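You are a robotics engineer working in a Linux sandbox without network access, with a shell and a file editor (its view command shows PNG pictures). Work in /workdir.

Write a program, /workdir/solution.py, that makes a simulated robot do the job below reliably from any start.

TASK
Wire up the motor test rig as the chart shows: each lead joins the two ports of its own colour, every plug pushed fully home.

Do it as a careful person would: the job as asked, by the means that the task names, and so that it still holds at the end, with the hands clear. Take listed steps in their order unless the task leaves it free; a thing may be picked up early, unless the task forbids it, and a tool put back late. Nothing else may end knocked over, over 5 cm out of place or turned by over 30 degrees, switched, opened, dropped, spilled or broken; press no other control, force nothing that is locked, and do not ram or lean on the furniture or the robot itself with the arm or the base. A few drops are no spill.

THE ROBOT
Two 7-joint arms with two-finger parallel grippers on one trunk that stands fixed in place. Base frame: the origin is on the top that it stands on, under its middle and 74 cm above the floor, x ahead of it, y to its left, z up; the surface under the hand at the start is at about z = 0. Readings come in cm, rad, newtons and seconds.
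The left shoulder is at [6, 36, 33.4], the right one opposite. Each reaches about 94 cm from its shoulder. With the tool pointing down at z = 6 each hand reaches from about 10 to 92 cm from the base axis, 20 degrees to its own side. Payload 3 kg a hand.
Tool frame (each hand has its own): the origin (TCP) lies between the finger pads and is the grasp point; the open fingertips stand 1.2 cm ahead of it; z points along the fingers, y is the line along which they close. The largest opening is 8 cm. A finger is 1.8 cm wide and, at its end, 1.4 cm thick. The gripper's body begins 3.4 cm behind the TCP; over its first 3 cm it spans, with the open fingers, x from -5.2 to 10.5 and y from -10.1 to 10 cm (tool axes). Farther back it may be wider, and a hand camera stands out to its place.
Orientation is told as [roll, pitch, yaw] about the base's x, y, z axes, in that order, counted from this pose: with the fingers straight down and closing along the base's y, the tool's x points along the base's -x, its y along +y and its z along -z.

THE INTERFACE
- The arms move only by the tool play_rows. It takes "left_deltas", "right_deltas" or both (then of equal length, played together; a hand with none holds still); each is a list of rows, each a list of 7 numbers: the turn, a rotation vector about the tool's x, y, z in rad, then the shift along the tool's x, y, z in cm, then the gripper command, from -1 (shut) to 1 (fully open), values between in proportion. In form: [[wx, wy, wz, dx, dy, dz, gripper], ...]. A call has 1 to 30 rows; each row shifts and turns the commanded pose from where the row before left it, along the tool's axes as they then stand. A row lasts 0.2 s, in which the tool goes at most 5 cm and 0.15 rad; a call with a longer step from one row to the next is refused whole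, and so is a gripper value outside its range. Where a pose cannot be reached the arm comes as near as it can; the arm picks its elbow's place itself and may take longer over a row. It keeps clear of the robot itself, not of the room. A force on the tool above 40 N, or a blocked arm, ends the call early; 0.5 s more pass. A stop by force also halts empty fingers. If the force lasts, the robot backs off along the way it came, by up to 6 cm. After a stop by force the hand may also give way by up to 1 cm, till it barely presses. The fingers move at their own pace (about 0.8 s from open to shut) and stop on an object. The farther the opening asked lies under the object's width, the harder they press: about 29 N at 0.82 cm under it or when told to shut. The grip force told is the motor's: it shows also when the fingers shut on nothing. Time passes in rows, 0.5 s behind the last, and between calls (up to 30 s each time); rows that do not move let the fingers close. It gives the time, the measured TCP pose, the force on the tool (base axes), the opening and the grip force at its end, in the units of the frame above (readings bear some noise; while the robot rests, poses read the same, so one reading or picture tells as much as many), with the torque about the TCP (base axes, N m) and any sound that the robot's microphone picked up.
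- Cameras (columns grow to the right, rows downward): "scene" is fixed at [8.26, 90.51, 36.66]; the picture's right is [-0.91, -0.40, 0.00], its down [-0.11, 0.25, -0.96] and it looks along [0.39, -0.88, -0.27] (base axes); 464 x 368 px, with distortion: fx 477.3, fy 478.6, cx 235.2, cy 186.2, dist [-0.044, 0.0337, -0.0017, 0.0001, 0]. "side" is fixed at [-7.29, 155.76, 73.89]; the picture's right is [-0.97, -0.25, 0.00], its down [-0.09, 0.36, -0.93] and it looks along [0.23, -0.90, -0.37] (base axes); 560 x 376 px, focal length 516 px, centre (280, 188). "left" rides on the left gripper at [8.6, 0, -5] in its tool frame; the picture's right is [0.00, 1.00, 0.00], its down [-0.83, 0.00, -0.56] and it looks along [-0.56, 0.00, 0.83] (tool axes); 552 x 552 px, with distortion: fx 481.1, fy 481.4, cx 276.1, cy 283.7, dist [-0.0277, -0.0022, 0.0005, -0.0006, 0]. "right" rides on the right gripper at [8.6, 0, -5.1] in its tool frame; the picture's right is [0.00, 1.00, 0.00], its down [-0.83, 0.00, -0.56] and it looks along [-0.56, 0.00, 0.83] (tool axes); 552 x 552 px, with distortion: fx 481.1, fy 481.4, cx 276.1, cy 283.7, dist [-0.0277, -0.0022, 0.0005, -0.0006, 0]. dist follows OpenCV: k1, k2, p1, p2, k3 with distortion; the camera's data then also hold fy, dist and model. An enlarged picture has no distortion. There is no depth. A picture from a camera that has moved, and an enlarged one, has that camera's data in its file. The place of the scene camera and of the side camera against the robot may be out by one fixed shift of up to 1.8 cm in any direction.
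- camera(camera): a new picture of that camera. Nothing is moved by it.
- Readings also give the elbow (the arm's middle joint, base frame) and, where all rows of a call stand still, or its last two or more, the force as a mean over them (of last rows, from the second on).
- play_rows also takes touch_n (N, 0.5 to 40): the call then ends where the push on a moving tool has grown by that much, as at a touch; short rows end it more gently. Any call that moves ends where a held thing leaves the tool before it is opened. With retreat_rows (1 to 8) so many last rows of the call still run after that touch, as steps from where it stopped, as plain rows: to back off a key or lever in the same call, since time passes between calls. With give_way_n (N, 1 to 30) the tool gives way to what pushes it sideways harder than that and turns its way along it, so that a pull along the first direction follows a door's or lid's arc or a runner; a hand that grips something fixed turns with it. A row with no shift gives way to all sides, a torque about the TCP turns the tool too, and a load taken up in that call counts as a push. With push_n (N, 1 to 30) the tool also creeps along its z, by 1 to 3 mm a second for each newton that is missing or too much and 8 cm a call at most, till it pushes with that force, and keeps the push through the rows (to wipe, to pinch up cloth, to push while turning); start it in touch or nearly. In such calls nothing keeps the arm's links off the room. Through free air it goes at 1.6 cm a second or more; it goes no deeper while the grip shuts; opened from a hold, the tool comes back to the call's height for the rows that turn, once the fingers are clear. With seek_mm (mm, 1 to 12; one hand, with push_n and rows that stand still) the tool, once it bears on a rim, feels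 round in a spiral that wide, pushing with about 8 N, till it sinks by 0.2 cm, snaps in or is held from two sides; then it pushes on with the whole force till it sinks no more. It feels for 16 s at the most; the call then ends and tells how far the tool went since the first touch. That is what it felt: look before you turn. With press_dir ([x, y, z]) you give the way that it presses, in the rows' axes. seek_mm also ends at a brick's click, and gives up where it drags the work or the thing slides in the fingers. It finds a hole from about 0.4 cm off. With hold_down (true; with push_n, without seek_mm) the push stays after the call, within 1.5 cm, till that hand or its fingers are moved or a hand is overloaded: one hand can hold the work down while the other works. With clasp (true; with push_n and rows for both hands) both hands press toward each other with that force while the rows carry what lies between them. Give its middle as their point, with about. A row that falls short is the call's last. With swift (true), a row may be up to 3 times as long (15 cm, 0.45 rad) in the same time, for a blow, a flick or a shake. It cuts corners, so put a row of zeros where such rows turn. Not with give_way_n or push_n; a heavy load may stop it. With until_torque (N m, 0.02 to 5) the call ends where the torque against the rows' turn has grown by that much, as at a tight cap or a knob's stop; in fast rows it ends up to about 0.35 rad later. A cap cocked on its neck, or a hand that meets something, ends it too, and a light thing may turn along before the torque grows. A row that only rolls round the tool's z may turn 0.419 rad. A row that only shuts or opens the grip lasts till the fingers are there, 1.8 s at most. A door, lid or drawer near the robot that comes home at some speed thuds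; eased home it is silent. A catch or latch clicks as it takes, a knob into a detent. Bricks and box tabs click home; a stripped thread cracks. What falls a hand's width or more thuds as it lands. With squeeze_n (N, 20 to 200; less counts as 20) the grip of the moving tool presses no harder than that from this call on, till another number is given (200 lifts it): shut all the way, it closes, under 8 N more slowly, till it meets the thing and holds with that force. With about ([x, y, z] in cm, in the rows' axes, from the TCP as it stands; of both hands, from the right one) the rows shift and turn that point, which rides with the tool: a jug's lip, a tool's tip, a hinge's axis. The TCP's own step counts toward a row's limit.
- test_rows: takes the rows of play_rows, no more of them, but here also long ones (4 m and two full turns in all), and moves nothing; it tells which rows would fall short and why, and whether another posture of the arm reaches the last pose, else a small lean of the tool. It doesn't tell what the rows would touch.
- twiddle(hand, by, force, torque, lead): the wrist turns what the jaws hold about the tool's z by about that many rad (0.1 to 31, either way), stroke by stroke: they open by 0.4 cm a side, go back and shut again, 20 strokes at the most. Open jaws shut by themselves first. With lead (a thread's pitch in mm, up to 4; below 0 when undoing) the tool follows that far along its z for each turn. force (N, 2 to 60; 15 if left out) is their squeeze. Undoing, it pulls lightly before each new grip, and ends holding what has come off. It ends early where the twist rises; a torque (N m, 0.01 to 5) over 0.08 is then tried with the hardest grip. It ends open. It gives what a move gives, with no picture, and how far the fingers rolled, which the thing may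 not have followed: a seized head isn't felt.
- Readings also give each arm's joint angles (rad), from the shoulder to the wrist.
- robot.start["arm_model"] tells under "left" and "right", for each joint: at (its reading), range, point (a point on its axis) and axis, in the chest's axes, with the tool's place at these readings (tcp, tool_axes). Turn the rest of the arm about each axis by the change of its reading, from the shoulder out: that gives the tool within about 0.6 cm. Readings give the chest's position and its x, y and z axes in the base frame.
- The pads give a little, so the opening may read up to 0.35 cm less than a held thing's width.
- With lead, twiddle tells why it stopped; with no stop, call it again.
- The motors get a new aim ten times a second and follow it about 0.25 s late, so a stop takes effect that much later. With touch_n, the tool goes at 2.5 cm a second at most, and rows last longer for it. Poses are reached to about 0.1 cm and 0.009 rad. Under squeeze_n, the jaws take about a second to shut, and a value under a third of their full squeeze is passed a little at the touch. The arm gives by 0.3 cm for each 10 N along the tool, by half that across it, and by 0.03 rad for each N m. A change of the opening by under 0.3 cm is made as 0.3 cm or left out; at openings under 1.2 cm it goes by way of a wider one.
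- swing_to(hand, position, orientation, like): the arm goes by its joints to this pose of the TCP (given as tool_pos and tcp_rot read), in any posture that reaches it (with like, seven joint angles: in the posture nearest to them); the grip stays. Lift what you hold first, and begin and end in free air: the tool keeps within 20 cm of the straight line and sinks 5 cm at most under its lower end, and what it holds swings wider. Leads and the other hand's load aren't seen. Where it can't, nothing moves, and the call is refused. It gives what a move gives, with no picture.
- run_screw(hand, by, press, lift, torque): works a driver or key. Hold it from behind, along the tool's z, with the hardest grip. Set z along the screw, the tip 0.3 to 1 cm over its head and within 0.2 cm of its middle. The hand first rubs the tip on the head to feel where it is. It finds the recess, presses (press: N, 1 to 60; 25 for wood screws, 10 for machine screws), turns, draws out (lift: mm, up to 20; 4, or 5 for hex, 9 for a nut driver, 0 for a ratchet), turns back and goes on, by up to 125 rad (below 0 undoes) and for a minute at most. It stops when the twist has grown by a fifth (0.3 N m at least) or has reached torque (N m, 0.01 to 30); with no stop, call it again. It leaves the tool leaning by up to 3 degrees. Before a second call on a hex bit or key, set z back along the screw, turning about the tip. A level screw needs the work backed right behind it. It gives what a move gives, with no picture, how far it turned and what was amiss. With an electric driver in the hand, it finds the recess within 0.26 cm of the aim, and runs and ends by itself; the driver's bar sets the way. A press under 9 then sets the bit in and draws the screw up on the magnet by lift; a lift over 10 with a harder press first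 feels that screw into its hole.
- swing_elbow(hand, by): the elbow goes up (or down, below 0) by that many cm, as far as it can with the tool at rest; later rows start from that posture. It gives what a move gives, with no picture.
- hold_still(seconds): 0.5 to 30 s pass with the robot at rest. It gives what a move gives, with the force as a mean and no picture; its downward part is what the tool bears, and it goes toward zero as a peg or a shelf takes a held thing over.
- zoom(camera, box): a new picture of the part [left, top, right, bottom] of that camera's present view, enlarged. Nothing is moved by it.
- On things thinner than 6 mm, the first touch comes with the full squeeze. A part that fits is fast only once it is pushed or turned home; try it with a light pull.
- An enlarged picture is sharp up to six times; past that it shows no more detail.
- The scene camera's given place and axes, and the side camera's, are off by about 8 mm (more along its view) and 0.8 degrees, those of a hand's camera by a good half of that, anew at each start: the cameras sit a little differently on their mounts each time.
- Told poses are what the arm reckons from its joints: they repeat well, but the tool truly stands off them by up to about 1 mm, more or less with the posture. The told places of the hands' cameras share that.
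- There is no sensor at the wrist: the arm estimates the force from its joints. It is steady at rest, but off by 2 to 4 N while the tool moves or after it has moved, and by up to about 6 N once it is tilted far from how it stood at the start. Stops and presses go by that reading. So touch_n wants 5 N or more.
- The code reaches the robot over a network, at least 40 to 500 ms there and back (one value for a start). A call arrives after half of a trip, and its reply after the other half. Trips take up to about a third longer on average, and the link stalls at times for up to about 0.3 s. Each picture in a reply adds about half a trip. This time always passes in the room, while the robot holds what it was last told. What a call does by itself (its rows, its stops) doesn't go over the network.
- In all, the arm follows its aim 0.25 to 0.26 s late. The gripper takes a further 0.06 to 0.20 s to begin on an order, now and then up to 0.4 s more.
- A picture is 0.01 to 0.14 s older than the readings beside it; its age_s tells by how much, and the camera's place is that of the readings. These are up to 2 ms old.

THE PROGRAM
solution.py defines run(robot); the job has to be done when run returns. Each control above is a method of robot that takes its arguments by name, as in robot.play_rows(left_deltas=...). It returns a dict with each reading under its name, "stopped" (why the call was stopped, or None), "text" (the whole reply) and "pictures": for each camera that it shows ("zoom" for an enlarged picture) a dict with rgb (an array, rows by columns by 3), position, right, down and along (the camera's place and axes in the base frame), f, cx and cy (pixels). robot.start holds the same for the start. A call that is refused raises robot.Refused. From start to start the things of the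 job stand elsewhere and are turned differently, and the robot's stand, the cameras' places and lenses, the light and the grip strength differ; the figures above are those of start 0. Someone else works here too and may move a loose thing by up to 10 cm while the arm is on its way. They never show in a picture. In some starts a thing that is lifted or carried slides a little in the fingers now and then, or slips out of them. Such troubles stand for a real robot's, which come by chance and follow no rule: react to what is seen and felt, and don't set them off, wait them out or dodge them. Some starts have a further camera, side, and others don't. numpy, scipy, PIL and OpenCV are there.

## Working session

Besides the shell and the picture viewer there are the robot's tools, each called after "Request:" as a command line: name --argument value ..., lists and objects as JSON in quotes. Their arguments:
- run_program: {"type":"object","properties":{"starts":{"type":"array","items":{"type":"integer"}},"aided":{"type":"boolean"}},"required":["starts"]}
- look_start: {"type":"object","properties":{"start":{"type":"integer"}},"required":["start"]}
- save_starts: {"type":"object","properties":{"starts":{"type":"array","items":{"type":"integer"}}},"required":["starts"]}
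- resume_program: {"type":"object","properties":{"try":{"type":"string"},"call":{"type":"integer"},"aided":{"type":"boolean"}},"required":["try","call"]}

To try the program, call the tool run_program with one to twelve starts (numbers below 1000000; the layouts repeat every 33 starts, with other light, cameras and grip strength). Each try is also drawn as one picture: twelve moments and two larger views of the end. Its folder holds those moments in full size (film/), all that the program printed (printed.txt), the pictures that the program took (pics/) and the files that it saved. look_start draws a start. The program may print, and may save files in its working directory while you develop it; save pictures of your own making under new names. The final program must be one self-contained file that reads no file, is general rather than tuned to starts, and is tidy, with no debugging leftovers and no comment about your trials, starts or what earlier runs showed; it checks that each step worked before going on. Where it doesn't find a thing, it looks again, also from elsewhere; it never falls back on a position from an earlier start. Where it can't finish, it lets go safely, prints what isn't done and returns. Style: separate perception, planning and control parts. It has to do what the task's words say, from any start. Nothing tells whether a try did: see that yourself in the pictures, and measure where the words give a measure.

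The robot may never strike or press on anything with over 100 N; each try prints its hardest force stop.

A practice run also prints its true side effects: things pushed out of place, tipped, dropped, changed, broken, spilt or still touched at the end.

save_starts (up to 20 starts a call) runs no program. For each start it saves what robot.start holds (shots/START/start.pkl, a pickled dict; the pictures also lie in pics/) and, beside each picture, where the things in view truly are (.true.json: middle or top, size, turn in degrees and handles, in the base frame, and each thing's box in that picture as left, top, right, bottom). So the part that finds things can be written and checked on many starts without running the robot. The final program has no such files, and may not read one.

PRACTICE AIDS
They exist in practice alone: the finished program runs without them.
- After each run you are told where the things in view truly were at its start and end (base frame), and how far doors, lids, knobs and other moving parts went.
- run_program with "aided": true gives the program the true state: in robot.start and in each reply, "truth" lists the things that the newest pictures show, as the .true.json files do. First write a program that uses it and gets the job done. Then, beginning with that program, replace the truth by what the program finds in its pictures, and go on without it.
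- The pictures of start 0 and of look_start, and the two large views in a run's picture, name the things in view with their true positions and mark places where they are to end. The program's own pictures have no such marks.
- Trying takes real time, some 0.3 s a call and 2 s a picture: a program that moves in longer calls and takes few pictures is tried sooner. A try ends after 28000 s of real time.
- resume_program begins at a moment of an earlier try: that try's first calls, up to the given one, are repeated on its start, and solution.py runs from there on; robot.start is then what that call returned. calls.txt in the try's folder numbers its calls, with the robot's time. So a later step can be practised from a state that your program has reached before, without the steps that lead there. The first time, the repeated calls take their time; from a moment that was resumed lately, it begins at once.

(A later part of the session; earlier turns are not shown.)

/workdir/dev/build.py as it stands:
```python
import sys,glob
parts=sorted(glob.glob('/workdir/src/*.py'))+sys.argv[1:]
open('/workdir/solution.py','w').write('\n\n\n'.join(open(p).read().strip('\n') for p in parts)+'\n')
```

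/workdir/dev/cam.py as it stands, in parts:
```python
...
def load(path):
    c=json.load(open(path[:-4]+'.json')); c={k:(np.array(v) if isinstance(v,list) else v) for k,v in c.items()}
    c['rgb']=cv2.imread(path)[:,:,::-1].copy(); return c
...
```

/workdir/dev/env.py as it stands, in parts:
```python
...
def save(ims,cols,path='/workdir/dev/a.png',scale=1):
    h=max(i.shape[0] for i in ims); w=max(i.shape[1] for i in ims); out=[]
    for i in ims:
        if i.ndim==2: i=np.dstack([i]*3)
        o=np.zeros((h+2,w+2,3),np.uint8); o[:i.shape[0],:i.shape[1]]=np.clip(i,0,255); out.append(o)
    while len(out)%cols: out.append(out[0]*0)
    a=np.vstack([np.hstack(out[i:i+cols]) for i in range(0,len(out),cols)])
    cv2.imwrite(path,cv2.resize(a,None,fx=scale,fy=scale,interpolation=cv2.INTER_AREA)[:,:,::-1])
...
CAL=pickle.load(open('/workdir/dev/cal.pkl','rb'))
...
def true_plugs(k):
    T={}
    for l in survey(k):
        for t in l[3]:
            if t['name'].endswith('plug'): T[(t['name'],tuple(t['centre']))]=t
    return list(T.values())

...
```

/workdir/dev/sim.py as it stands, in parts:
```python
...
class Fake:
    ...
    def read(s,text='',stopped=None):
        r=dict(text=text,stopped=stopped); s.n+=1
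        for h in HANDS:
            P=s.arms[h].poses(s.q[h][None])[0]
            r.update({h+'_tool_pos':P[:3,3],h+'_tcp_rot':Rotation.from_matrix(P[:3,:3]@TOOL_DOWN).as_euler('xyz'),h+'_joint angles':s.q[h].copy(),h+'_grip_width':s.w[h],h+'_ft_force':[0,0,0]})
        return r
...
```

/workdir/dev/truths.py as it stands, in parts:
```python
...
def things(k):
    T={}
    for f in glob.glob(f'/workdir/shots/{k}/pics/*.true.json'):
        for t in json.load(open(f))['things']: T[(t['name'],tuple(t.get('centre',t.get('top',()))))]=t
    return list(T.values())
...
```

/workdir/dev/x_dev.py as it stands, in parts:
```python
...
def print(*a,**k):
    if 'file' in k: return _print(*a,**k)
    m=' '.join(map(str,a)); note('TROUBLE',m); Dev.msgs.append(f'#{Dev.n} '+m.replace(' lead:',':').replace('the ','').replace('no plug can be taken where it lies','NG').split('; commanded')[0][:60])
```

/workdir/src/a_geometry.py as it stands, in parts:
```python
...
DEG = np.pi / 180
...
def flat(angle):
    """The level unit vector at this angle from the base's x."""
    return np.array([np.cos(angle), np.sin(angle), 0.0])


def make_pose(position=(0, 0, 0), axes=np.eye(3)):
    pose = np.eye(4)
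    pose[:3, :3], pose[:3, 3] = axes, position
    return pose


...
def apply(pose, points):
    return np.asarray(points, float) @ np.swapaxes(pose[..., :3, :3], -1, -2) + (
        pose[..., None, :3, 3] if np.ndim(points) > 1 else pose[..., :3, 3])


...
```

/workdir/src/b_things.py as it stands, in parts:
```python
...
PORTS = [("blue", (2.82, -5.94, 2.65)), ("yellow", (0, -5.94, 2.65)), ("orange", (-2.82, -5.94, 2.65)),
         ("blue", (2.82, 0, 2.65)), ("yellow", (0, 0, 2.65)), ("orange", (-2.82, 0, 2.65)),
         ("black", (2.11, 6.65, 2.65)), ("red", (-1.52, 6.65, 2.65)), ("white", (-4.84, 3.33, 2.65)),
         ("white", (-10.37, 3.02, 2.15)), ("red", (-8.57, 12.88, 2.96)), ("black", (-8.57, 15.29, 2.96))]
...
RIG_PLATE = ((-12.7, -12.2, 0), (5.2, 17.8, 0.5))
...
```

```bash
cd /workdir && cat src/c_vision.py src/d2_colours.py; cat dev/x_e10.py; cat dev/e10v.py; cat dev/x_res.py dev/x_t1.py
```

```text
# =============================================================================
# Perception
# =============================================================================

class View:
    """A picture with its camera. mount corrects the told place of a hand's camera, and
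    balls (centres, radii) are parts of the robot that may be in the way."""

    def __init__(self, picture, mount=np.eye(4), balls=((), ()), palette=None):
        axes = np.column_stack([picture["right"], picture["down"], picture["along"]])
        self.told = make_pose(picture["position"], Rotation.from_matrix(axes).as_matrix())
        self.pose = self.told @ mount
        self.image = np.ascontiguousarray(picture["rgb"], np.float32)
        self.focal = np.array([picture["f"], picture.get("fy", picture["f"])])
        self.centre = np.array([picture["cx"], picture["cy"]])
        self.dist = picture.get("dist", (0, 0, 0, 0, 0))
        self.depth = self.ball_depths(self.local(np.reshape(balls[0], (-1, 3))), np.array(balls[1]))
        self.depth[:2] = self.depth[-2:] = self.depth[:, :2] = self.depth[:, -2:] = 0
        self.shares = palette.shares(self.image) if palette else {}

    @property
    def place(self):
        return self.pose[:3, 3]

    def local(self, points):
        return (np.asarray(points, float) - self.place) @ self.pose[:3, :3]

    def ball_depths(self, centres, radii):
        """For each pixel, the depth of the nearest ball that covers it."""
        size = self.image.shape[1::-1]
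        pixels = np.stack(np.meshgrid(*(np.arange(1.5, n, 4) for n in size)), -1)
        rays = unit(np.dstack([(pixels - self.centre) / self.focal, np.ones(pixels.shape[:2])]))
        along = rays @ centres.T
        covered = (along > 0) & (along ** 2 > (centres ** 2).sum(1) - radii ** 2)
        depths = np.min(np.where(covered, centres[:, 2], 1e3), -1, initial=1e3)
        return cv2.resize(np.float32(depths), size, interpolation=cv2.INTER_NEAREST)

    def scale(self, point):
        """Pixels to the cm at the point."""
        return self.focal[0] / max(self.local(point)[2], 1)

    def project(self, points):
        local = self.local(points)
        depth = np.maximum(local[..., 2], 1e-3)
        x, y = local[..., 0] / depth, local[..., 1] / depth
        k1, k2, p1, p2, k3 = self.dist
        r2 = np.minimum(x * x + y * y, 1.5)
        radial = 1 + r2 * (k1 + r2 * (k2 + r2 * k3))
        bent = np.stack([x * radial + 2 * p1 * x * y + p2 * (r2 + 2 * x * x),
                         y * radial + 2 * p2 * x * y + p1 * (r2 + 2 * y * y)], -1)
        return np.clip(bent * self.focal + self.centre, -1e4, 1e4)

    def shows(self, points):
        """Whether the points lie in the picture, and not behind the robot."""
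        depth = self.local(points)[..., 2]
        return (depth > 1) & (depth < self.sample(points, self.depth))

    def sample(self, points, image=None):
        """The picture's (or another image's) values where the points appear."""
        return lookup(self.image if image is None else image, self.project(points))


def lookup(image, pixels):
    places = np.asarray(pixels, np.float32).reshape(-1, 2)
    padded = np.resize(places, (len(places) // 512 + 1, 512, 2))
    values = cv2.remap(image, padded, None, cv2.INTER_LINEAR, borderMode=cv2.BORDER_REPLICATE)
    return values.reshape(-1, *image.shape[2:])[:len(places)].reshape(np.shape(pixels)[:-1] + image.shape[2:])


def ring(radius, count=40):
    return radius * np.array([flat(angle) for angle in np.arange(count) * 2 * np.pi / count])


def grid(low, high, step, height):
    """Points on a level plane; x grows with the rows and y with the columns."""
    x, y = np.meshgrid(*map(np.arange, low[:2], high[:2], np.broadcast_to(step, 2)), indexing="ij")
    return np.stack([x, y, np.full_like(x, height, float)], -1)
def chroma(rgb):
    """log(R/G) and log(B/G), which shade and brightness leave nearly alone."""
    logs = np.log(rgb + 8)
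    return logs[..., ::2] - logs[..., 1:2]


def lightness(rgb):
    return np.log(rgb + 8).mean(-1)


def soft_step(x):
    return 0.5 + 0.5 * np.tanh(x)


class Palette:
    """How one camera shows colours, gauged on the rig's grey plate and on the table around it."""

    HUES = {"red": (0.89, -0.11), "orange": (0.53, -0.71), "yellow": (0.09, -0.94), "blue": (-0.32, 0.68)}

    def __init__(self, view, rig):
        plate = view.sample(apply(rig, grid((-10, -10), (-6, 0), 0.5, RIG_PLATE[1][2]).reshape(-1, 3)))
        around = apply(rig, grid((-24, -20), (5, 26), 0.7, 0).reshape(-1, 3))
        table = view.sample(around[view.shows(around) & (box_distance(apply(inverse(rig), around), *RIG_PLATE) > 1)])
        self.grey = np.median(chroma(plate), 0)
        self.tints = {"grey": np.zeros(2), "table": np.median(chroma(table), 0) - self.grey, **self.HUES}
        self.level = np.median(lightness(table))

    def port_colour(self, view, place):
        face = np.median(view.sample(place + ring(0.62)), 0)
        name = min(["grey", *self.HUES], key=lambda name: length(chroma(face) - self.grey - self.tints[name]))
        if name == "grey":
            return "white" if lightness(face) > self.level else "black"
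        return name

    def shares(self, image):
        """For each colour, how far each pixel has it (0 to 1)."""
        image = cv2.GaussianBlur(image, (0, 0), 0.7)
        tint = chroma(image) - self.grey.astype(np.float32)
        clipped = soft_step((image - 245) / 5)
        fits = {}
        for name, centre in self.tints.items():
            strength = np.clip(tint @ unit(centre) / length(centre), 0.7, 1.5) if name in self.HUES else np.float32(1)
            misses = tint - strength[..., None] * np.float32(centre)
            misses[..., 0] *= 1 - clipped[..., 0] * (misses[..., 0] < 0)
            misses[..., 1] *= 1 - 0.4 * clipped[..., 1] * (misses[..., 1] > 0)
            fits[name] = 1 / (0.006 + (misses ** 2).sum(-1, dtype=np.float32)) ** 2
        total = sum(fits.values())
        shares = {name: fit / total for name, fit in fits.items()}
        light = lightness(image) - self.level
        nearby = [cv2.GaussianBlur(cv2.resize(a, (24, 24), interpolation=cv2.INTER_AREA), (0, 0), 1.5)
                  for a in (light * shares["table"], shares["table"] + 0.03)]
        light -= cv2.resize(nearby[0] / nearby[1], light.shape[::-1])
        shares["white"] = shares["grey"] * soft_step((light + 0.05) / 0.25)
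        dark = shares["table"] * soft_step((-0.55 - light) / 0.15)
        shares["black"] = shares["grey"] * soft_step((-0.3 - light) / 0.25) + dark
        shares["table"] -= dark
        shares["brass"] = shares["yellow"] + shares["orange"]
        return {name: np.float32(share) for name, share in shares.items()}


class Floor:
    """A map of the colours on the table, as they were last seen."""

    STEP = 0.2

    def __init__(self):
        self.points = grid((-6, -54), (70, 50), self.STEP, 0.2)
        self.seen = np.zeros(self.points.shape[:2], np.float32)
        self.shares = {name: 0 * self.seen for name in ("table", *COLOURS)}

    def take_in(self, view, room):
        shown = view.shows(self.points)
        points = self.points[shown]
        self.seen[shown] = 1
        beyond_rig = room.rig_distance(points) > 0.6
        for name, share in self.shares.items():
            share[shown] = view.sample(points, view.shares[name]) * (beyond_rig | (name not in ("black", "white")))

    def forget(self, colour):
        self.shares[colour][:] = 0

    def cover(self):
        """Maps of what the leads cover, and of what their plugs do."""
        leads = sum(self.shares[colour] for colour in COLOURS)
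        return leads, cv2.morphologyEx(leads, cv2.MORPH_OPEN, np.ones((3, 3)))

    def crowding(self, colour):
        """A map of how near the other leads lie (0 to 1); what was never seen counts half."""
        leads = np.float32(sum(self.shares[name] for name in COLOURS if name != colour) > 0.55)
        leads = cv2.morphologyEx(leads, cv2.MORPH_OPEN, np.ones((2, 1))) + cv2.morphologyEx(
            leads, cv2.MORPH_OPEN, np.ones((1, 2)))
        gaps = self.STEP * cv2.distanceTransform(np.uint8(leads == 0), cv2.DIST_L2, 3)
        return np.maximum(np.clip((3.5 - gaps) / 2, 0, 1), 0.5 - 0.5 * self.seen)

    def strands(self, colour):
        """Places where a lead runs straight for a while, and the angle at which it runs."""
        share, yaws = self.shares[colour], np.arange(0, 180, 10) * DEG
        places = self.points[(share > 0.6) & (cv2.blur(share, (2, 2)) > 0.5)]
        strip = grid((-1.2, -0.9), (1.21, 0.91), 0.3, 0)
        profiles = np.array([self.sample(places[:, None, None] + apply(turn("z", yaw), strip), share).mean(1)
                             for yaw in yaws]).reshape(len(yaws), len(places), strip.shape[1])
        scores = profiles @ np.array([-1, -0.2, 0.1, 1, 0.1, -0.2, -1])
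        strands = []
        for i in np.argsort(-scores.max(0)):
            if scores[:, i].max() > 0.6 and all(length(places[i] - place) > 1.2 for place, _ in strands):
                strands.append((places[i], yaws[scores[:, i].argmax()]))
        return strands

    def sample(self, points, image):
        return lookup(image, (points - self.points[0, 0])[..., 1::-1] / self.STEP)

    def curl(self, shape, plug):
        """The level direction, square to a lying plug, in which the rest of its lead lies."""
        ahead = unit(plug[:3, 2] * (1, 1, 0))
        aside = np.cross(UP, ahead)
        spots = grid((-13, 1.2), (0, 6), 0.2, 0).reshape(-1, 3)
        sides = [self.sample(plug[:3, 3] + spots[:, :1] * ahead + side * spots[:, 1:2] * aside,
                             self.shares[shape.colour]).mean() for side in (1, -1)]
        return aside if sides[0] > sides[1] else -aside
def run(robot):
    def body(J):
        H=J.hands; h=min(HANDS,key=lambda h:H.pose(h)[2,3]); o=other(h); T=H.pose(h)
        for k in HANDS: H.opening[k]=round(H.width(k),1)
        J.room.rig=make_pose((37.72,0.28,0)); H.fingers(o,8); p=T[:3,3]*(1,1,0)+9*UP
        side=J.arms[o].side
        ok=J.go_to_any(o,[viewing_pose(p,d,-side*y*DEG,pt*DEG) for d in (30,38) for y in (20,45,70,90) for pt in (-35,-20)])
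        for i in range(6):
            J.eyes.close_view(o,p,17); J.eyes.view(h)
            H.play(h,straight(H.pose(h),backed(H.pose(h),1.8),.6))
            _print(round(H.pose(h)[2,3],1),H.force(h).round(),'pop'*H.heard('pop'),end='; ')
    dev_run(resumed(robot),body)
exec(open('/workdir/dev/env.py').read())
ims=[]
for r in sys.argv[1:]:
    P=sorted(glob.glob(rundir(r)+'/pics/*zoom*.png'))
    ims+=[cv2.resize(np.clip(cv2.imread(p)[:,:,::-1]*1.3,0,255),(380,380),interpolation=cv2.INTER_AREA) for p in P[:4]]
save(ims,4)
MODEL={'left': {'at': [-0.16424, -0.19181, 0.00349, 2.44625, 0.00087, 0.88837, -0.16144], 'range': [[-2.86234, 2.86234], [-1.72788, 1.72788], [-2.86234, 2.86234], [0.10472, 3.03687], [-2.86234, 2.86234], [-0.57596, 3.12414], [-3.64774, 2.07694]], 'point': [[6.0, 36.0, 0.0], [6.0, 36.0, 0.0], [0.06, 35.01, 31.02], [8.05, 36.31, 32.6], [42.58, 41.93, 14.74], [42.58, 41.93, 14.74], [51.25, 43.34, 4.03]], 'axis': [[0.0, 0.0, -1.0], [-0.1635, 0.9865, 0.0], [0.1881, 0.0312, -0.9817], [-0.1602, 0.9871, 0.0007], [-0.7652, -0.1246, 0.6316], [-0.1608, 0.987, -0.0001], [0.0011, 0.0003, 1.0]], 'slides': [False, False, False, False, False, False, False], 'tcp': [51.24, 43.33, -5.97], 'tool_axes': [[-1.0, 0.0, 0.0011], [0.0, 1.0, -0.0003], [-0.0011, -0.0003, -1.0]]}, 'right': {'at': [0.31119, -0.07278, 0.09826, 2.17747, 0.00855, 1.03515, 0.40352], 'range': [[-2.86234, 2.86234], [-1.72788, 1.72788], [-2.86234, 2.86234], [0.10472, 3.03687], [-2.86234, 2.86234], [-0.57596, 3.12414], [-3.64774, 2.07694]], 'point': [[6.0, -36.0, 0.0], [6.0, -36.0, 0.0], [3.81, -36.7, 31.52], [11.36, -33.43, 32.12], [45.57, -18.69, 19.66], [45.57, -18.69, 19.66], [53.67, -15.21, 8.98]], 'axis': [[0.0, 0.0, 1.0], [-0.3063, 0.9519, 0.0], [-0.0693, -0.0223, 0.9973], [-0.3979, 0.9174, -0.0071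], [0.791, 0.3391, -0.5092], [-0.3939, 0.9192, 0.0003], [0.0012, 0.0008, -1.0]], 'slides': [False, False, False, False, False, False, False], 'tcp': [53.68, -15.2, -1.02], 'tool_axes': [[-1.0, -0.0013, -0.0012], [-0.0013, 1.0, 0.0008], [0.0012, 0.0008, -1.0]]}}
def resumed(robot):
    robot.start.setdefault('arm_model',MODEL); P=robot.start['pictures']=dict(robot.start.get('pictures') or {})
    for c in ('left','right'): P[c]=robot.camera(camera=c)['pictures'][c]
    for k,v in {'chest position': [0.01, 0.0, 33.41], 'chest axes': [[1.0, 0.0004, 0.0], [-0.0004, 1.0, 0.0], [0.0, 0.0, 1.0]]}.items(): robot.start.setdefault(k,v)
    return robot
def run(robot):
    def body(job):
        job.ROUNDS=2; job.ATTEMPTS=4; job.wire_up()
    dev_run(robot,body)
    _print(len(Dev.job.room.seated),'cpu',round(time.process_time()),' / '.join(Dev.msgs)[:700],[h for h in getattr(Dev,'heights',[]) if abs(h[1])>.12])
```

```bash
cd /workdir && cat dev/env.py | head -60; ls dev | head -100 | tr '\n' ' '; ls shots | tr '\n' ' '; ls shots/0 shots/0/pics; python3 -c "
import json;d=json.load(open('shots/0/pics/000_scene.true.json'));print(str(d)[:1500])"
```

```text
import sys,glob,pickle,json,time
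for _p in sorted(glob.glob('/workdir/src/*.py')): exec(compile(open(_p).read(),_p,'exec'))
np.set_printoptions(precision=2,suppress=True,linewidth=170)
def start(k): return pickle.load(open(f'/workdir/shots/{k}/start.pkl','rb'))
def loadpic(path):
    c=json.load(open(path[:-4]+'.json')); c['rgb']=cv2.imread(path)[:,:,::-1].copy(); return c
def survey(k):
    return pickle.load(open(sorted(glob.glob(f'/workdir/runs/*_start{k}/survey.pkl'))[-1],'rb'))
def save(ims,cols,path='/workdir/dev/a.png',scale=1):
    h=max(i.shape[0] for i in ims); w=max(i.shape[1] for i in ims); out=[]
    for i in ims:
        if i.ndim==2: i=np.dstack([i]*3)
        o=np.zeros((h+2,w+2,3),np.uint8); o[:i.shape[0],:i.shape[1]]=np.clip(i,0,255); out.append(o)
    while len(out)%cols: out.append(out[0]*0)
    a=np.vstack([np.hstack(out[i:i+cols]) for i in range(0,len(out),cols)])
    cv2.imwrite(path,cv2.resize(a,None,fx=scale,fy=scale,interpolation=cv2.INTER_AREA)[:,:,::-1])
def own_balls(tool,opening):
    b=finger_balls(opening); return apply(tool,b[:,:3]),b[:,3]+0.15
CAL=pickle.load(open('/workdir/dev/cal.pkl','rb'))
def views_of(k,tags=('over',)):
    L=survey(k); P={h:Palette(View(p,CAL[k][h][0],own_balls(T,8)),CAL[k][h][1]) for t,h,p,_,T in L if t=='mid'}
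    return [View(p,CAL[k][h][0],own_balls(T,8),P[h]) for t,h,p,_,T in L if t in tags]
def true_plugs(k):
    T={}
    for l in survey(k):
        for t in l[3]:
            if t['name'].endswith('plug'): T[(t['name'],tuple(t['centre']))]=t
    return list(T.values())

def room_of(k,V=None):
    room=Room(); room.rig=CAL[k]['left'][1]; F=Floor()
    for v in (V or views_of(k))[::-1]: F.take_in(v,room)
    room.chart=find_chart(F); return room,F
def draw_plug(im,v,sh,pose,S=1,col=(255,0,255)):
    for rings in ([(sh.pin,sh.radius),(sh.shoulder,sh.radius),(sh.neck,.25)],[(0.05,.13),(.2,.2),(sh.pin,.2)]):
        p,_=outline(v,pose,np.concatenate([ring(r,32)-b*UP for b,r in rings])); u=(v.project(apply(pose,p))+.5)*S-.5
        for x in u: cv2.circle(im,np.round(x).astype(int).tolist(),1,col,-1)
def unpack(d):
    P=None
    if d['palette']: P=Palette.__new__(Palette); P.__dict__.update(d['palette'])
    R=d['pose']; pic=dict(rgb=cv2.imdecode(d['jpg'],1)[:,:,::-1],position=R[:3,3],right=R[:3,0],down=R[:3,1],along=R[:3,2],f=d['focal'][0],fy=d['focal'][1],cx=d['centre'][0],cy=d['centre'][1],dist=d['dist'])
    return View(pic,np.eye(4),d['balls'],P)
def rundir(x=None):
    import os
    L=sorted(glob.glob(f'/workdir/runs/*_start{x}' if x is not None and '_' not in str(x) else f'/workdir/runs/{x or "*"}'),key=os.path.getmtime); return L[-1]
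def fits_of(x=None): return pickle.load(open(rundir(x)+'/fits.pkl','rb'))
def picmap(d):
    import os,re
    P=sorted((p for p in glob.glob(d+'/pics/*.png') if not os.path.basename(p).startswith('000_')),key=lambda p:int(os.path.basename(p).split('_')[0]))
    N=[int(m[1]) for l in open(d+'/log.txt') if (m:=re.match(r'\s+#(\d+) (camera|zoom)',l)) and 'REFUSED' not in l]
    return dict(zip(N,P[len(P)-len(N):]))
a.png aft.py b.png b.sh ba0.pkl ba0.py bak base.py bias.py bl.py build.py c0.txt c1.txt cache cache.py cal.pkl calres.pkl cam.py col.pkl e10v.py env.py f.py fin.py g.py kin.py kin0.py l.sh last.sh lay.py lib1.py lib2.py m.py m0.png m1.png m2.png maps.py mont.py n.py ng.py p.py pr.py pv.py pv2.py pv3.py pv4.py pz.py q.py rigv.py rigv2.py routes0.pkl routes1.pkl sim.py sims.sh sims.txt smoke.py st.py st2.py t.py t1.py t10.py t11.py t12.py t13.py t14.py t15.py t16.py t17.py t18.py t19.py t2.py t20.py t21.py t22.py t23.py t24.py t25.py t26.py t27.py t28.py t29.py t3.py t30.py t31.py t32.py t33.py t34.py t35.py t36.py t37.py t4.py t5.py t6.py t7.py t8.py t9.py truths.py w.py x_dev.py x_e1.py x_e10.py 0 1 10 11 12 13 14 15 16 17 18 19 2 20 21 22 23 24 25 26 27 28 29 3 30 31 32 4 5 6 7 8 9 shots/0:
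pics
start.pkl

shots/0/pics:
000_left.json
000_left.png
000_left.true.json
000_right.json
000_right.png
000_right.true.json
000_scene.json
000_scene.png
000_scene.true.json
000_side.json
000_side.png
000_side.true.json
{'time_s': 0.0, 'things': [{'name': 'red lead', 'centre': [49.9, 33.1, 0.3], 'corners': [[46.0, 28.8, 0.6], [50.1, 27.3, 0.6], [52.9, 35.9, 0.2], [49.4, 37.2, 0.2]], 'top_z': 0.6, 'box': [107, 260, 170, 292]}, {'name': 'red plug', 'centre': [45.2, 26.7, 0.6], 'size': [1.1, 1.1, 4.7], 'yaw': 162.0, 'tilt': 90, 'foot_top_z': [0.0, 1.1], 'box': [168, 259, 191, 271]}, {'name': 'red plug', 'centre': [49.3, 25.2, 0.6], 'size': [1.1, 1.1, 4.7], 'yaw': 162.0, 'tilt': 90, 'foot_top_z': [0.0, 1.1], 'box': [152, 252, 175, 263]}, {'name': 'black lead', 'centre': [37.0, 29.1, 0.3], 'corners': [[33.4, 24.5, 0.6], [37.6, 23.2, 0.6], [39.8, 32.5, 0.2], [36.6, 33.1, 0.2]], 'top_z': 0.6, 'box': [191, 264, 253, 296]}, {'name': 'black plug', 'centre': [32.7, 22.3, 0.6], 'size': [1.1, 1.1, 4.7], 'yaw': 165.0, 'tilt': 90, 'foot_top_z': [0.0, 1.1], 'box': [250, 261, 269, 274]}, {'name': 'black plug', 'centre': [37.0, 21.1, 0.6], 'size': [1.1, 1.1, 4.7], 'yaw': 166.0, 'tilt': 90, 'foot_top_z': [0.0, 1.1], 'box': [229, 254, 248, 266]}, {'name': 'blue lead', 'centre': [42.1, -22.8, 0.3], 'corners': [[39.5, -17.6, 0.6], [40.7, -27.0, 0.2], [43.7, -27.0, 0.2], [43.9, -17.3, 0.6]], 'top_z': 0.6, 'box': [280, 184, 299, 190]}, {'name': 'yellow lead', 'centre': [35.1, -25.2, 0.3], 'corners': [[31.4, -20.6, 0.6], [34.6, -29.5, 0.2], [37.3, -28.7, 0.2], [35.7, -19.4, 0.6]], 'top_z': 0.6, 'box': [307, 184, 328, 194]}, {'name': 'yellow plug', 'centre': [30.8, -18.5, 0.6], 'size': [1.1, 1.1, 4.7], 'yaw': -162.0,
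```

```bash
cd /workdir && cat dev/x_dev.py; cat dev/t.py dev/q.py dev/b.sh
```

```text
import pickle,time,traceback,functools
np.set_printoptions(precision=2,suppress=True,linewidth=200)
class Dev:
    F=None; n=0; robot=None; fits=[]; job=None; truth=None; depth=0; quiet=False; states=[]
def note(*a): print(*a,file=Dev.F); Dev.F.flush()
class Spy:
    def __init__(s,r): s.r=r; s.start=r.start; s.Refused=r.Refused
    def __getattr__(s,name):
        def f(**k):
            Dev.n+=1
            try: r=getattr(s.r,name)(**k)
            except s.Refused as e: note(f'   #{Dev.n} {name} REFUSED',str(e)[:300]); raise
            if 'truth' in r and r['truth']: Dev.truth=r['truth']
            if 'stopped' in r and 'left_tool_pos' in r:
                h=k.get('hand') or ('left' if 'left_deltas' in k else 'right')
                extra=[l for l in r['text'].splitlines() if l.startswith('heard') or 'short' in l or 'slid' in l]
                o={a:b for a,b in k.items() if a not in('hand','left_deltas','right_deltas','position','orientation','like','press_dir','about')}
                if not Dev.quiet or r['stopped']: note(f'   #{Dev.n} t{r["t"]:.0f} {name[:4]} {h[0]}',np.array(r[h+'_tool_pos']),np.round(np.array(r[h+'_tcp_rot'])/DEG).astype(int),'w',r[h+'_grip_width'],'F',np.array(r[h+'_ft_force']).round(0),o or '',(r['stopped'] or '').split('; the commanded')[0].split('hand): ')[-1],' '.join(extra)[:300])
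            else: note(f'   #{Dev.n} {name}',k)
            return r
        return f
def brief(a):
    if isinstance(a,PlugShape): return a.colour
    if isinstance(a,Errand): return f'{a.shape.colour}>{a.port}'
    if isinstance(a,Load): return f'curl{a.curl}'
    if isinstance(a,(str,int,np.integer)): return str(a)
    return '.'
def trace(cls,name):
    f=getattr(cls,name)
    @functools.wraps(f)
    def g(self,*a,**k):
        note(f'> {name}',*map(brief,a),'cpu',round(time.process_time()))
        return f(self,*a,**k)
    setattr(cls,name,g)
def pack(v):
    ok,b=cv2.imencode('.jpg',v.image.astype(np.uint8)[:,:,::-1],[cv2.IMWRITE_JPEG_QUALITY,97,cv2.IMWRITE_JPEG_SAMPLING_FACTOR,cv2.IMWRITE_JPEG_SAMPLING_FACTOR_444])
    return dict(jpg=b,pose=v.pose,focal=v.focal,centre=v.centre,dist=v.dist,**v.dev)
_vi=View.__init__
def _vinit(s,picture,mount=np.eye(4),balls=((),()),palette=None,*a,**k):
    _vi(s,picture,mount,balls,palette,*a,**k); s.dev=dict(balls=balls,palette=palette and dict(vars(palette)),n=Dev.n,truth=Dev.truth,tools=Dev.job and {h:(Dev.job.hands.pose(h),Dev.job.hands.width(h)) for h in HANDS})
View.__init__=_vinit
def logged(kind,views,shape,guess,pose,fit,**more):
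    d=inverse(guess)@pose; c=apply(pose,(0,0,-shape.end/2))
    T=[t for t in (Dev.truth or []) if t['name']==shape.colour+' plug']
    t=min(T,key=lambda t:length(c-t['centre'])) if T else None
    held=kind in('hold','blade'); t=None if kind not in('rest','near') else t
    note('   fit',len(Dev.fits),kind,shape.colour,*(('tip',pose[:3,3],'tilt',np.round(pose[:2,2]/DEG),'abs',round((np.arctan2(pose[1,0],pose[0,0])/DEG+90)%180-90)) if held else (c,'slope',round(np.arcsin(pose[2,2])/DEG))),'moved',shape.centre(d)+shape.middle*UP,d[:2,2],'roll',round(np.arctan2(d[1,0],d[0,0])/DEG),'fit',np.round(fit,2),*(('| err',c-t['centre'],t['tilt']) if t and length(c-t['centre'])<4 else ()))
    Dev.fits.append(dict(kind=kind,views=[pack(v) for v in views],colour=shape.colour,guess=guess,pose=pose,fits=fit,n=Dev.n,**more))
def caller(): return traceback.extract_stack()[-3].name
_fit,_track,_rest,_blade=fit_plug,track_plug,locate_resting_plug,track_blade
def fit_plug(views,doubts,shape,guess,spread,*a):
    r=_fit(views,doubts,shape,guess,spread,*a)
    if caller()=='pick_up': logged('near',views,shape,guess,*r)
    return r
def track_plug(view,doubt,shape,hold,spread):
    r=_track(view,doubt,shape,hold,spread); logged('over' if caller()=='hand_over' else 'hold',[view],shape,hold,*r); return r
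def locate_resting_plug(views,shape,guess,room):
    r=_rest(views,shape,guess,room); logged('rest',views,shape,guess,*r); return r
def track_blade(V,shape,hold):
    r=_blade(V,shape,hold); logged('blade',V,shape,hold,*r); return r
_tap=Job.tap
def _ltap(s,hand,plug):
    Dev.quiet=True
    try: r=_tap(s,hand,plug)
    finally: Dev.quiet=False
    m=min((shifted(seated_pose(s.room.rig,p,PlugShape('white')),.92*UP) for p in (8,9)),key=lambda m:length((m-r)[:3,3])); d=inverse(m)@r; e=inverse(m)@plug
    note(f'   #{Dev.n} tap want',e[:2,3],'got',d[:3,3],'tw',round((np.arctan2(d[1,0],d[0,0])/DEG+90)%180-90),'F',np.round(s.hands.reading[hand+'_ft_force']),'snap'*s.hands.heard('snap')); return r
Job.tap=_ltap
_ld=Job.lay_down
def _lld(s,hand,errand,ways):
    w=_ld(s,hand,errand,ways); c=w.pose[:3,:3]@s.loads[hand].curl; note('   curl',round(np.arctan2(c[1],c[0])/DEG)%360); return w
Job.lay_down=_lld
_up=Planner.useful_picks
def _lup(s,errand,plug,curl):
    r=_up(s,errand,plug,curl)
    if not r:
        note('   no useful pick; picks:',len(s.picks(errand.shape,plug)),'state',len(Dev.states))
        Dev.states.append(dict(colour=errand.shape.colour,port=errand.port,anchor_port=errand.anchor_port,plug=plug,curl=curl,room=pickle.dumps(vars(s.room)),seen=s.floor.seen.astype(np.float16),shares={k:v.astype(np.float16) for k,v in s.floor.shares.items()},mishaps=s.mishaps))
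    return r
Planner.useful_picks=_lup
for _n in [n for n in vars(Job) if n not in('__init__','go','go_to_any','rest','look_at','wired','errand','grasp','hover','take_up','let_go','tap','look_from_side','go_over_port','disc_offset','attempt','note_height','note_empty','ROUNDS','ATTEMPTS') and not n.startswith('__') and callable(getattr(Job,n)) and not isinstance(vars(Job)[n],staticmethod)]: trace(Job,_n)
def snap(tag,point=None):
    J=Dev.job; R=J.hands.robot
    try:
        h=min(HANDS,key=lambda h:J.hands.pose(h)[2,3]); p=J.hands.pose(h)[:3,3]
        note('   SNAP',tag); R.camera(camera=h); R.camera(camera=other(h))
        v=View(R.start['pictures']['scene']); u=np.clip(v.project(p*(1,1,.6)),(70,70),(394,298)); R.zoom(camera='scene',box=[int(x) for x in np.r_[u-70,u+70]])
    except Exception as e: note('snap failed',e)
_rec=Job.recover
def _lrec(s):
    if any(np.abs(s.hands.joints(h)-s.planner.rests[h]).max()>.1 for h in HANDS): snap('recover')
    return _rec(s)
Job.recover=_lrec
_sd=Job.set_down
def _lsd(s,hand):
    had=hand in s.loads; c=had and s.loads[hand].shape.colour; r=_sd(s,hand)
    if had: note('   set down at',s.spots[c])
    return r
Job.set_down=_lsd
_do=Job.disc_offset
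def _ldo(s,hand,place):
    r=_do(s,hand,place); note('   disc',r); return r
Job.disc_offset=_ldo
def dev_run(robot,body):
    Dev.F=open('log.txt','w')
    try:
        Dev.job=Job(Spy(robot)); body(Dev.job)
    except Exception as e:
        traceback.print_exc(file=Dev.F); print('EXC',str(e)[:100])
    if Dev.job: pickle.dump((Dev.job.rigs,[pack(v) for v in getattr(Dev.job,'port_views',[])],dict(Dev.job.room.seated)),open('ports.pkl','wb'))
    pickle.dump(Dev.states,open('states.pkl','wb'))
    pickle.dump(Dev.fits,open('fits.pkl','wb')); Dev.F.close()

_sp=standing_plug
def standing_plug(views,rig,port,shape):
    r=_sp(views,rig,port,shape)
    if not getattr(Dev.job,'port_views',None) or Dev.job.port_views[-1] is not views[-1]: Dev.job.port_views=getattr(Dev.job,'port_views',[])+list(views)
    if r[1]: note('   port',port,np.round(r,2),'' if port in Dev.job.room.seated else 'NOT SEATED')
    return r
def _lnh(s,port,h):
    Dev.heights=getattr(Dev,'heights',[])+[(int(port),round(float(h),2))]; note('   HEIGHT',port,round(h,2),'w',s.hands.width('left'),s.hands.width('right'))
Job.note_height=_lnh
_print=print; Dev.msgs=[]
def print(*a,**k):
    if 'file' in k: return _print(*a,**k)
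    m=' '.join(map(str,a)); note('TROUBLE',m); Dev.msgs.append(f'#{Dev.n} '+m.replace(' lead:',':').replace('the ','').replace('no plug can be taken where it lies','NG').split('; commanded')[0][:60])
#!/usr/bin/env python3
# t.py RUN call [before] [after] : log lines around a call
import sys,re
run,call=sys.argv[1],int(sys.argv[2]); b=int(sys.argv[3]) if len(sys.argv)>3 else 15; a=int(sys.argv[4]) if len(sys.argv)>4 else 2
on=False
for l in open(f'/workdir/runs/{run}/log.txt'):
    m=re.match(r'\s+#(\d+) ',l)
    if m:
        n=int(m.group(1)); on=call-b<=n<=call+a
    if on:
        l=re.sub(r' cpu \d+','',l.rstrip()); l=l.replace("{'push_n': 30, 'seek_mm': 4}",'PRESS').replace('it sank and bears again, or is held from two sides','sank').replace('(the readings are from after the stop)','')
        l=re.sub(r"\{'camera': '(\w)\w+'.*",r'\1',l); l=re.sub(r'\s+',' ',l).replace('[ ','[')
        print(l[:170])
exec(open('/workdir/dev/env.py').read())
ims=[]; A=[a for a in sys.argv[1:] if a[0]!='-']
for a in A:
    x,_,ns=a.partition(':'); d=rundir(x); PM=picmap(d)
    for n in ns.split(','):
        lo,_,hi=n.partition('-')
        for k in range(int(lo),int(hi or lo)+1):
            for p in [PM[k]] if k in PM else []:
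                im=cv2.imread(p)[:,:,::-1].copy(); im=cv2.resize(im,None,fx=552/max(im.shape),fy=552/max(im.shape),interpolation=cv2.INTER_AREA); im=np.clip(im*1.15,0,255).astype(np.uint8); cv2.putText(im,f'{x[-8:]} #{k}',(5,25),0,.8,(255,255,255),2); ims.append(im)
big='-b' in sys.argv
save(ims,min(3 if big else 4,len(ims)),scale=.85 if big else .62)
#!/bin/bash
cd /workdir; python3 dev/build.py dev/x_dev.py dev/x_res.py dev/${1:-x_t1}.py; python3 dev/smoke.py 2>&1 | tail -8; python3 -m pyflakes solution.py 2>/dev/null | grep undefined
```

```bash
cd /workdir && cat > dev/lays.py <<'E'
exec(open('/workdir/dev/env.py').read())
C=dict(red=(255,0,0),black=(0,0,0),blue=(0,80,255),yellow=(230,230,0),orange=(255,140,0),white=(255,255,255))
ims=[]
for k in range(33):
    T={}
    for f in glob.glob(f'/workdir/shots/{k}/pics/*.true.json'):
        for t in json.load(open(f))['things']: T[(t['name'],tuple(t['centre']))]=t
    try:
        for t in true_plugs(k): T[(t['name'],tuple(t['centre']))]=t
    except Exception: pass
    im=np.full((200,290,3),150,np.uint8); S=3
    px=lambda p:(int(145-S*p[1]),int(195-S*p[0]))
    rig=CAL[k]['left'][1] if k in CAL else make_pose((37.72,.28,0))
    lo,hi=RIG_PLATE; cv2.rectangle(im,px(apply(rig,lo)),px(apply(rig,hi)),(110,110,110),-1)
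    for c,p in PORTS: cv2.circle(im,px(apply(rig,p)),3,C[c],-1)
    for t in T.values():
        c=t['name'].split()[0]
        if c in C and t['name'].endswith('lead') and 'corners' in t: cv2.polylines(im,[np.array([px(p) for p in t['corners']])],True,C[c],1)
        if c in C and t['name'].endswith('plug'):
            d=2.3*flat(t['yaw']*DEG); cv2.line(im,px(t['centre']-d),px(t['centre']+d),C[c],3)
    cv2.putText(im,str(k),(3,18),0,.6,(0,0,0),2); ims.append(im)
save(ims,6)
E
python3 dev/lays.py
```

```text
(no output)
```

View /workdir/dev/a.png

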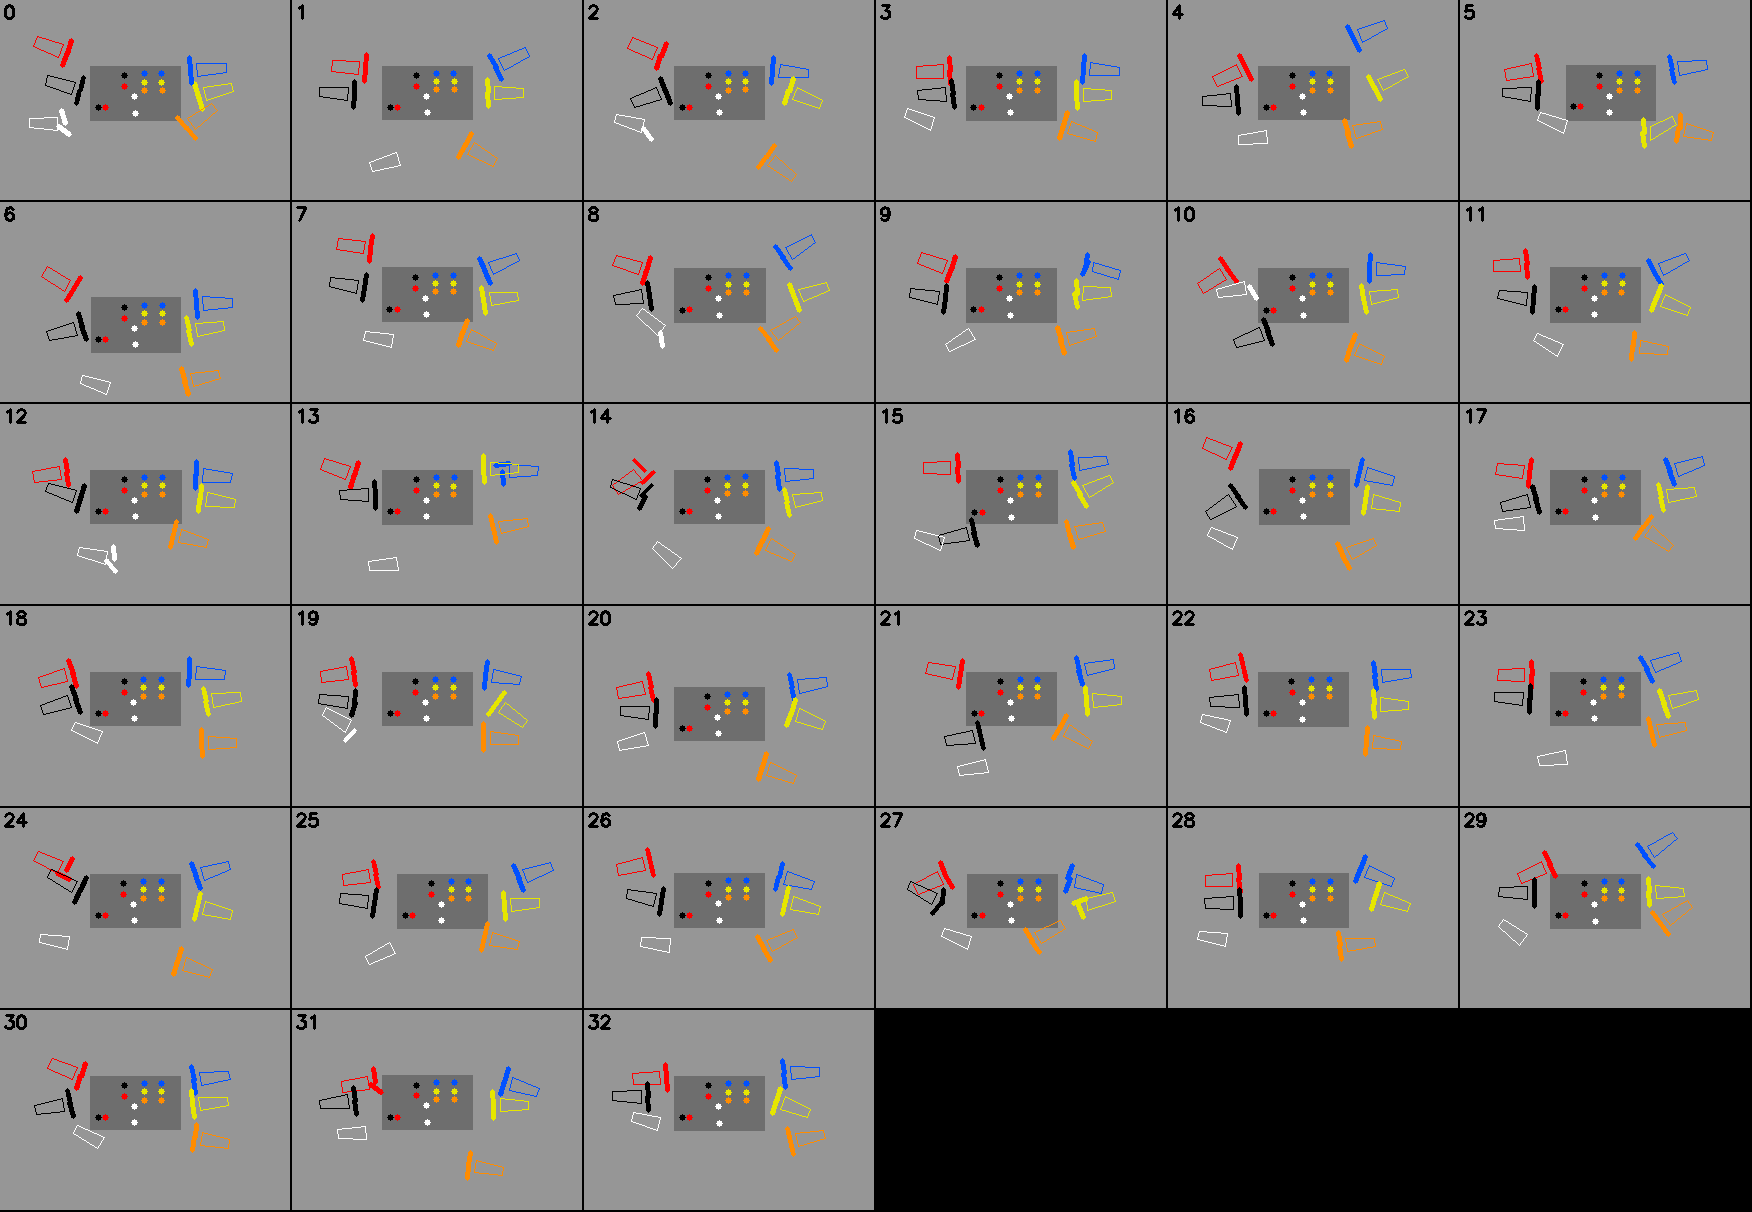

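```bash
cd /workdir && for r in 061_start4 061_start3 061_start7 061_start12; do echo $r; grep -n -E "^> (connect|check_ports)|HEIGHT|TROUBLE" -A1 runs/$r/log.txt | grep -v '^--' | awk '/connect|check_ports/{printf "%s %s | ", $2,$3} /HEIGHT/{printf "H%s ", $3} /#[0-9]+ /{if(match($0,/#[0-9]+/)) printf "%s ", substr($0,RSTART,RLENGTH)}' | cut -c1-700; echo; done; python3 dev/t.py 061_start4 560 75 0 | grep -E "^>|HEIGHT|curl" | head -30
```

```text
061_start4
connect white>9 | check_ports cpu | #227 connect white>9 | H9 #296 connect white>8 | H8 #437 connect orange>2 | H2 #490 connect orange>5 | H5 #542 connect blue>0 | check_ports cpu | #604 connect blue>0 | check_ports cpu | #635 connect blue>0 | check_ports cpu | #671 connect blue>0 | #717 check_ports cpu | #723 connect yellow>1 | H1 #779 connect yellow>4 | H4 #830 connect black>11 | H11 #884 connect black>6 | H6 #936 check_ports cpu | #947 connect black>6 | H11 #988 check_ports cpu | #995 connect black>6 | H6 #1048 connect red>10 | H10 #1105 connect red>7 | check_ports cpu | #1192 connect red>7 | H10 #1235 check_ports cpu | #1242 connect red>7 | check_ports cpu | #1341 connect red>7 | H7 #139

061_start3
connect white>9 | H9 #182 connect white>8 | H8 #245 connect orange>2 | H2 #294 connect orange>5 | H5 #350 connect blue>0 | H0 #404 check_ports cpu | #410 connect blue>3 | check_ports cpu | #476 connect blue>0 | check_ports cpu | #572 connect blue>0 | check_ports cpu | #609 connect blue>0 | check_ports cpu | #645 connect yellow>1 | H1 #699 connect yellow>4 | check_ports cpu | #731 connect yellow>4 | H4 #781 connect black>11 | H11 #835 connect black>6 | H6 #886 check_ports cpu | #894 connect black>6 | check_ports cpu | #929 connect black>6 | H6 #982 check_ports cpu | #990 connect red>10 | H10 #1046 connect red>7 | H7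 #1102 check_ports cpu | #1110 connect white>9 | check_ports cpu | #1146 conne

061_start7
connect white>9 | H9 #150 connect white>8 | H9 #200 check_ports cpu | #209 connect white>8 | H8 #308 connect orange>2 | H2 #360 connect orange>5 | H5 #412 connect blue>0 | H0 #466 connect blue>3 | check_ports cpu | #501 connect blue>3 | H3 #558 connect yellow>1 | H1 #614 connect yellow>4 | H4 #665 connect black>11 | H11 #719 connect black>6 | H6 #768 connect red>10 | H10 #819 connect red>7 | H7 #876 check_ports cpu | #882 

061_start12
connect white>9 | H9 #117 connect white>8 | H8 #181 connect orange>2 | H2 #235 connect orange>5 | H5 #287 connect blue>0 | H0 #340 connect blue>3 | H3 #406 connect yellow>1 | H1 #457 connect yellow>4 | H4 #514 connect black>11 | H11 #570 connect black>6 | H6 #627 connect red>10 | H10 #683 connect red>7 | H7 #737 check_ports cpu | #743 

> push_on_shoulder right orange 2
 HEIGHT 2 0.01 w 3.0 0.86
> connect orange>5
> pick_up orange>5
> choose_pick orange>5
> look_for orange>5
> hand_over left orange>5
> measure_hold right
> plug_in right orange>5
> push_pin_home right orange>5 .
> measure_hold right
> push_on_shoulder right orange 5
 HEIGHT 5 0.08 w 3.02 0.76
> wire blue
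> connect blue>0
> pick_up blue>0
> choose_pick blue>0
> look_for blue>0
```

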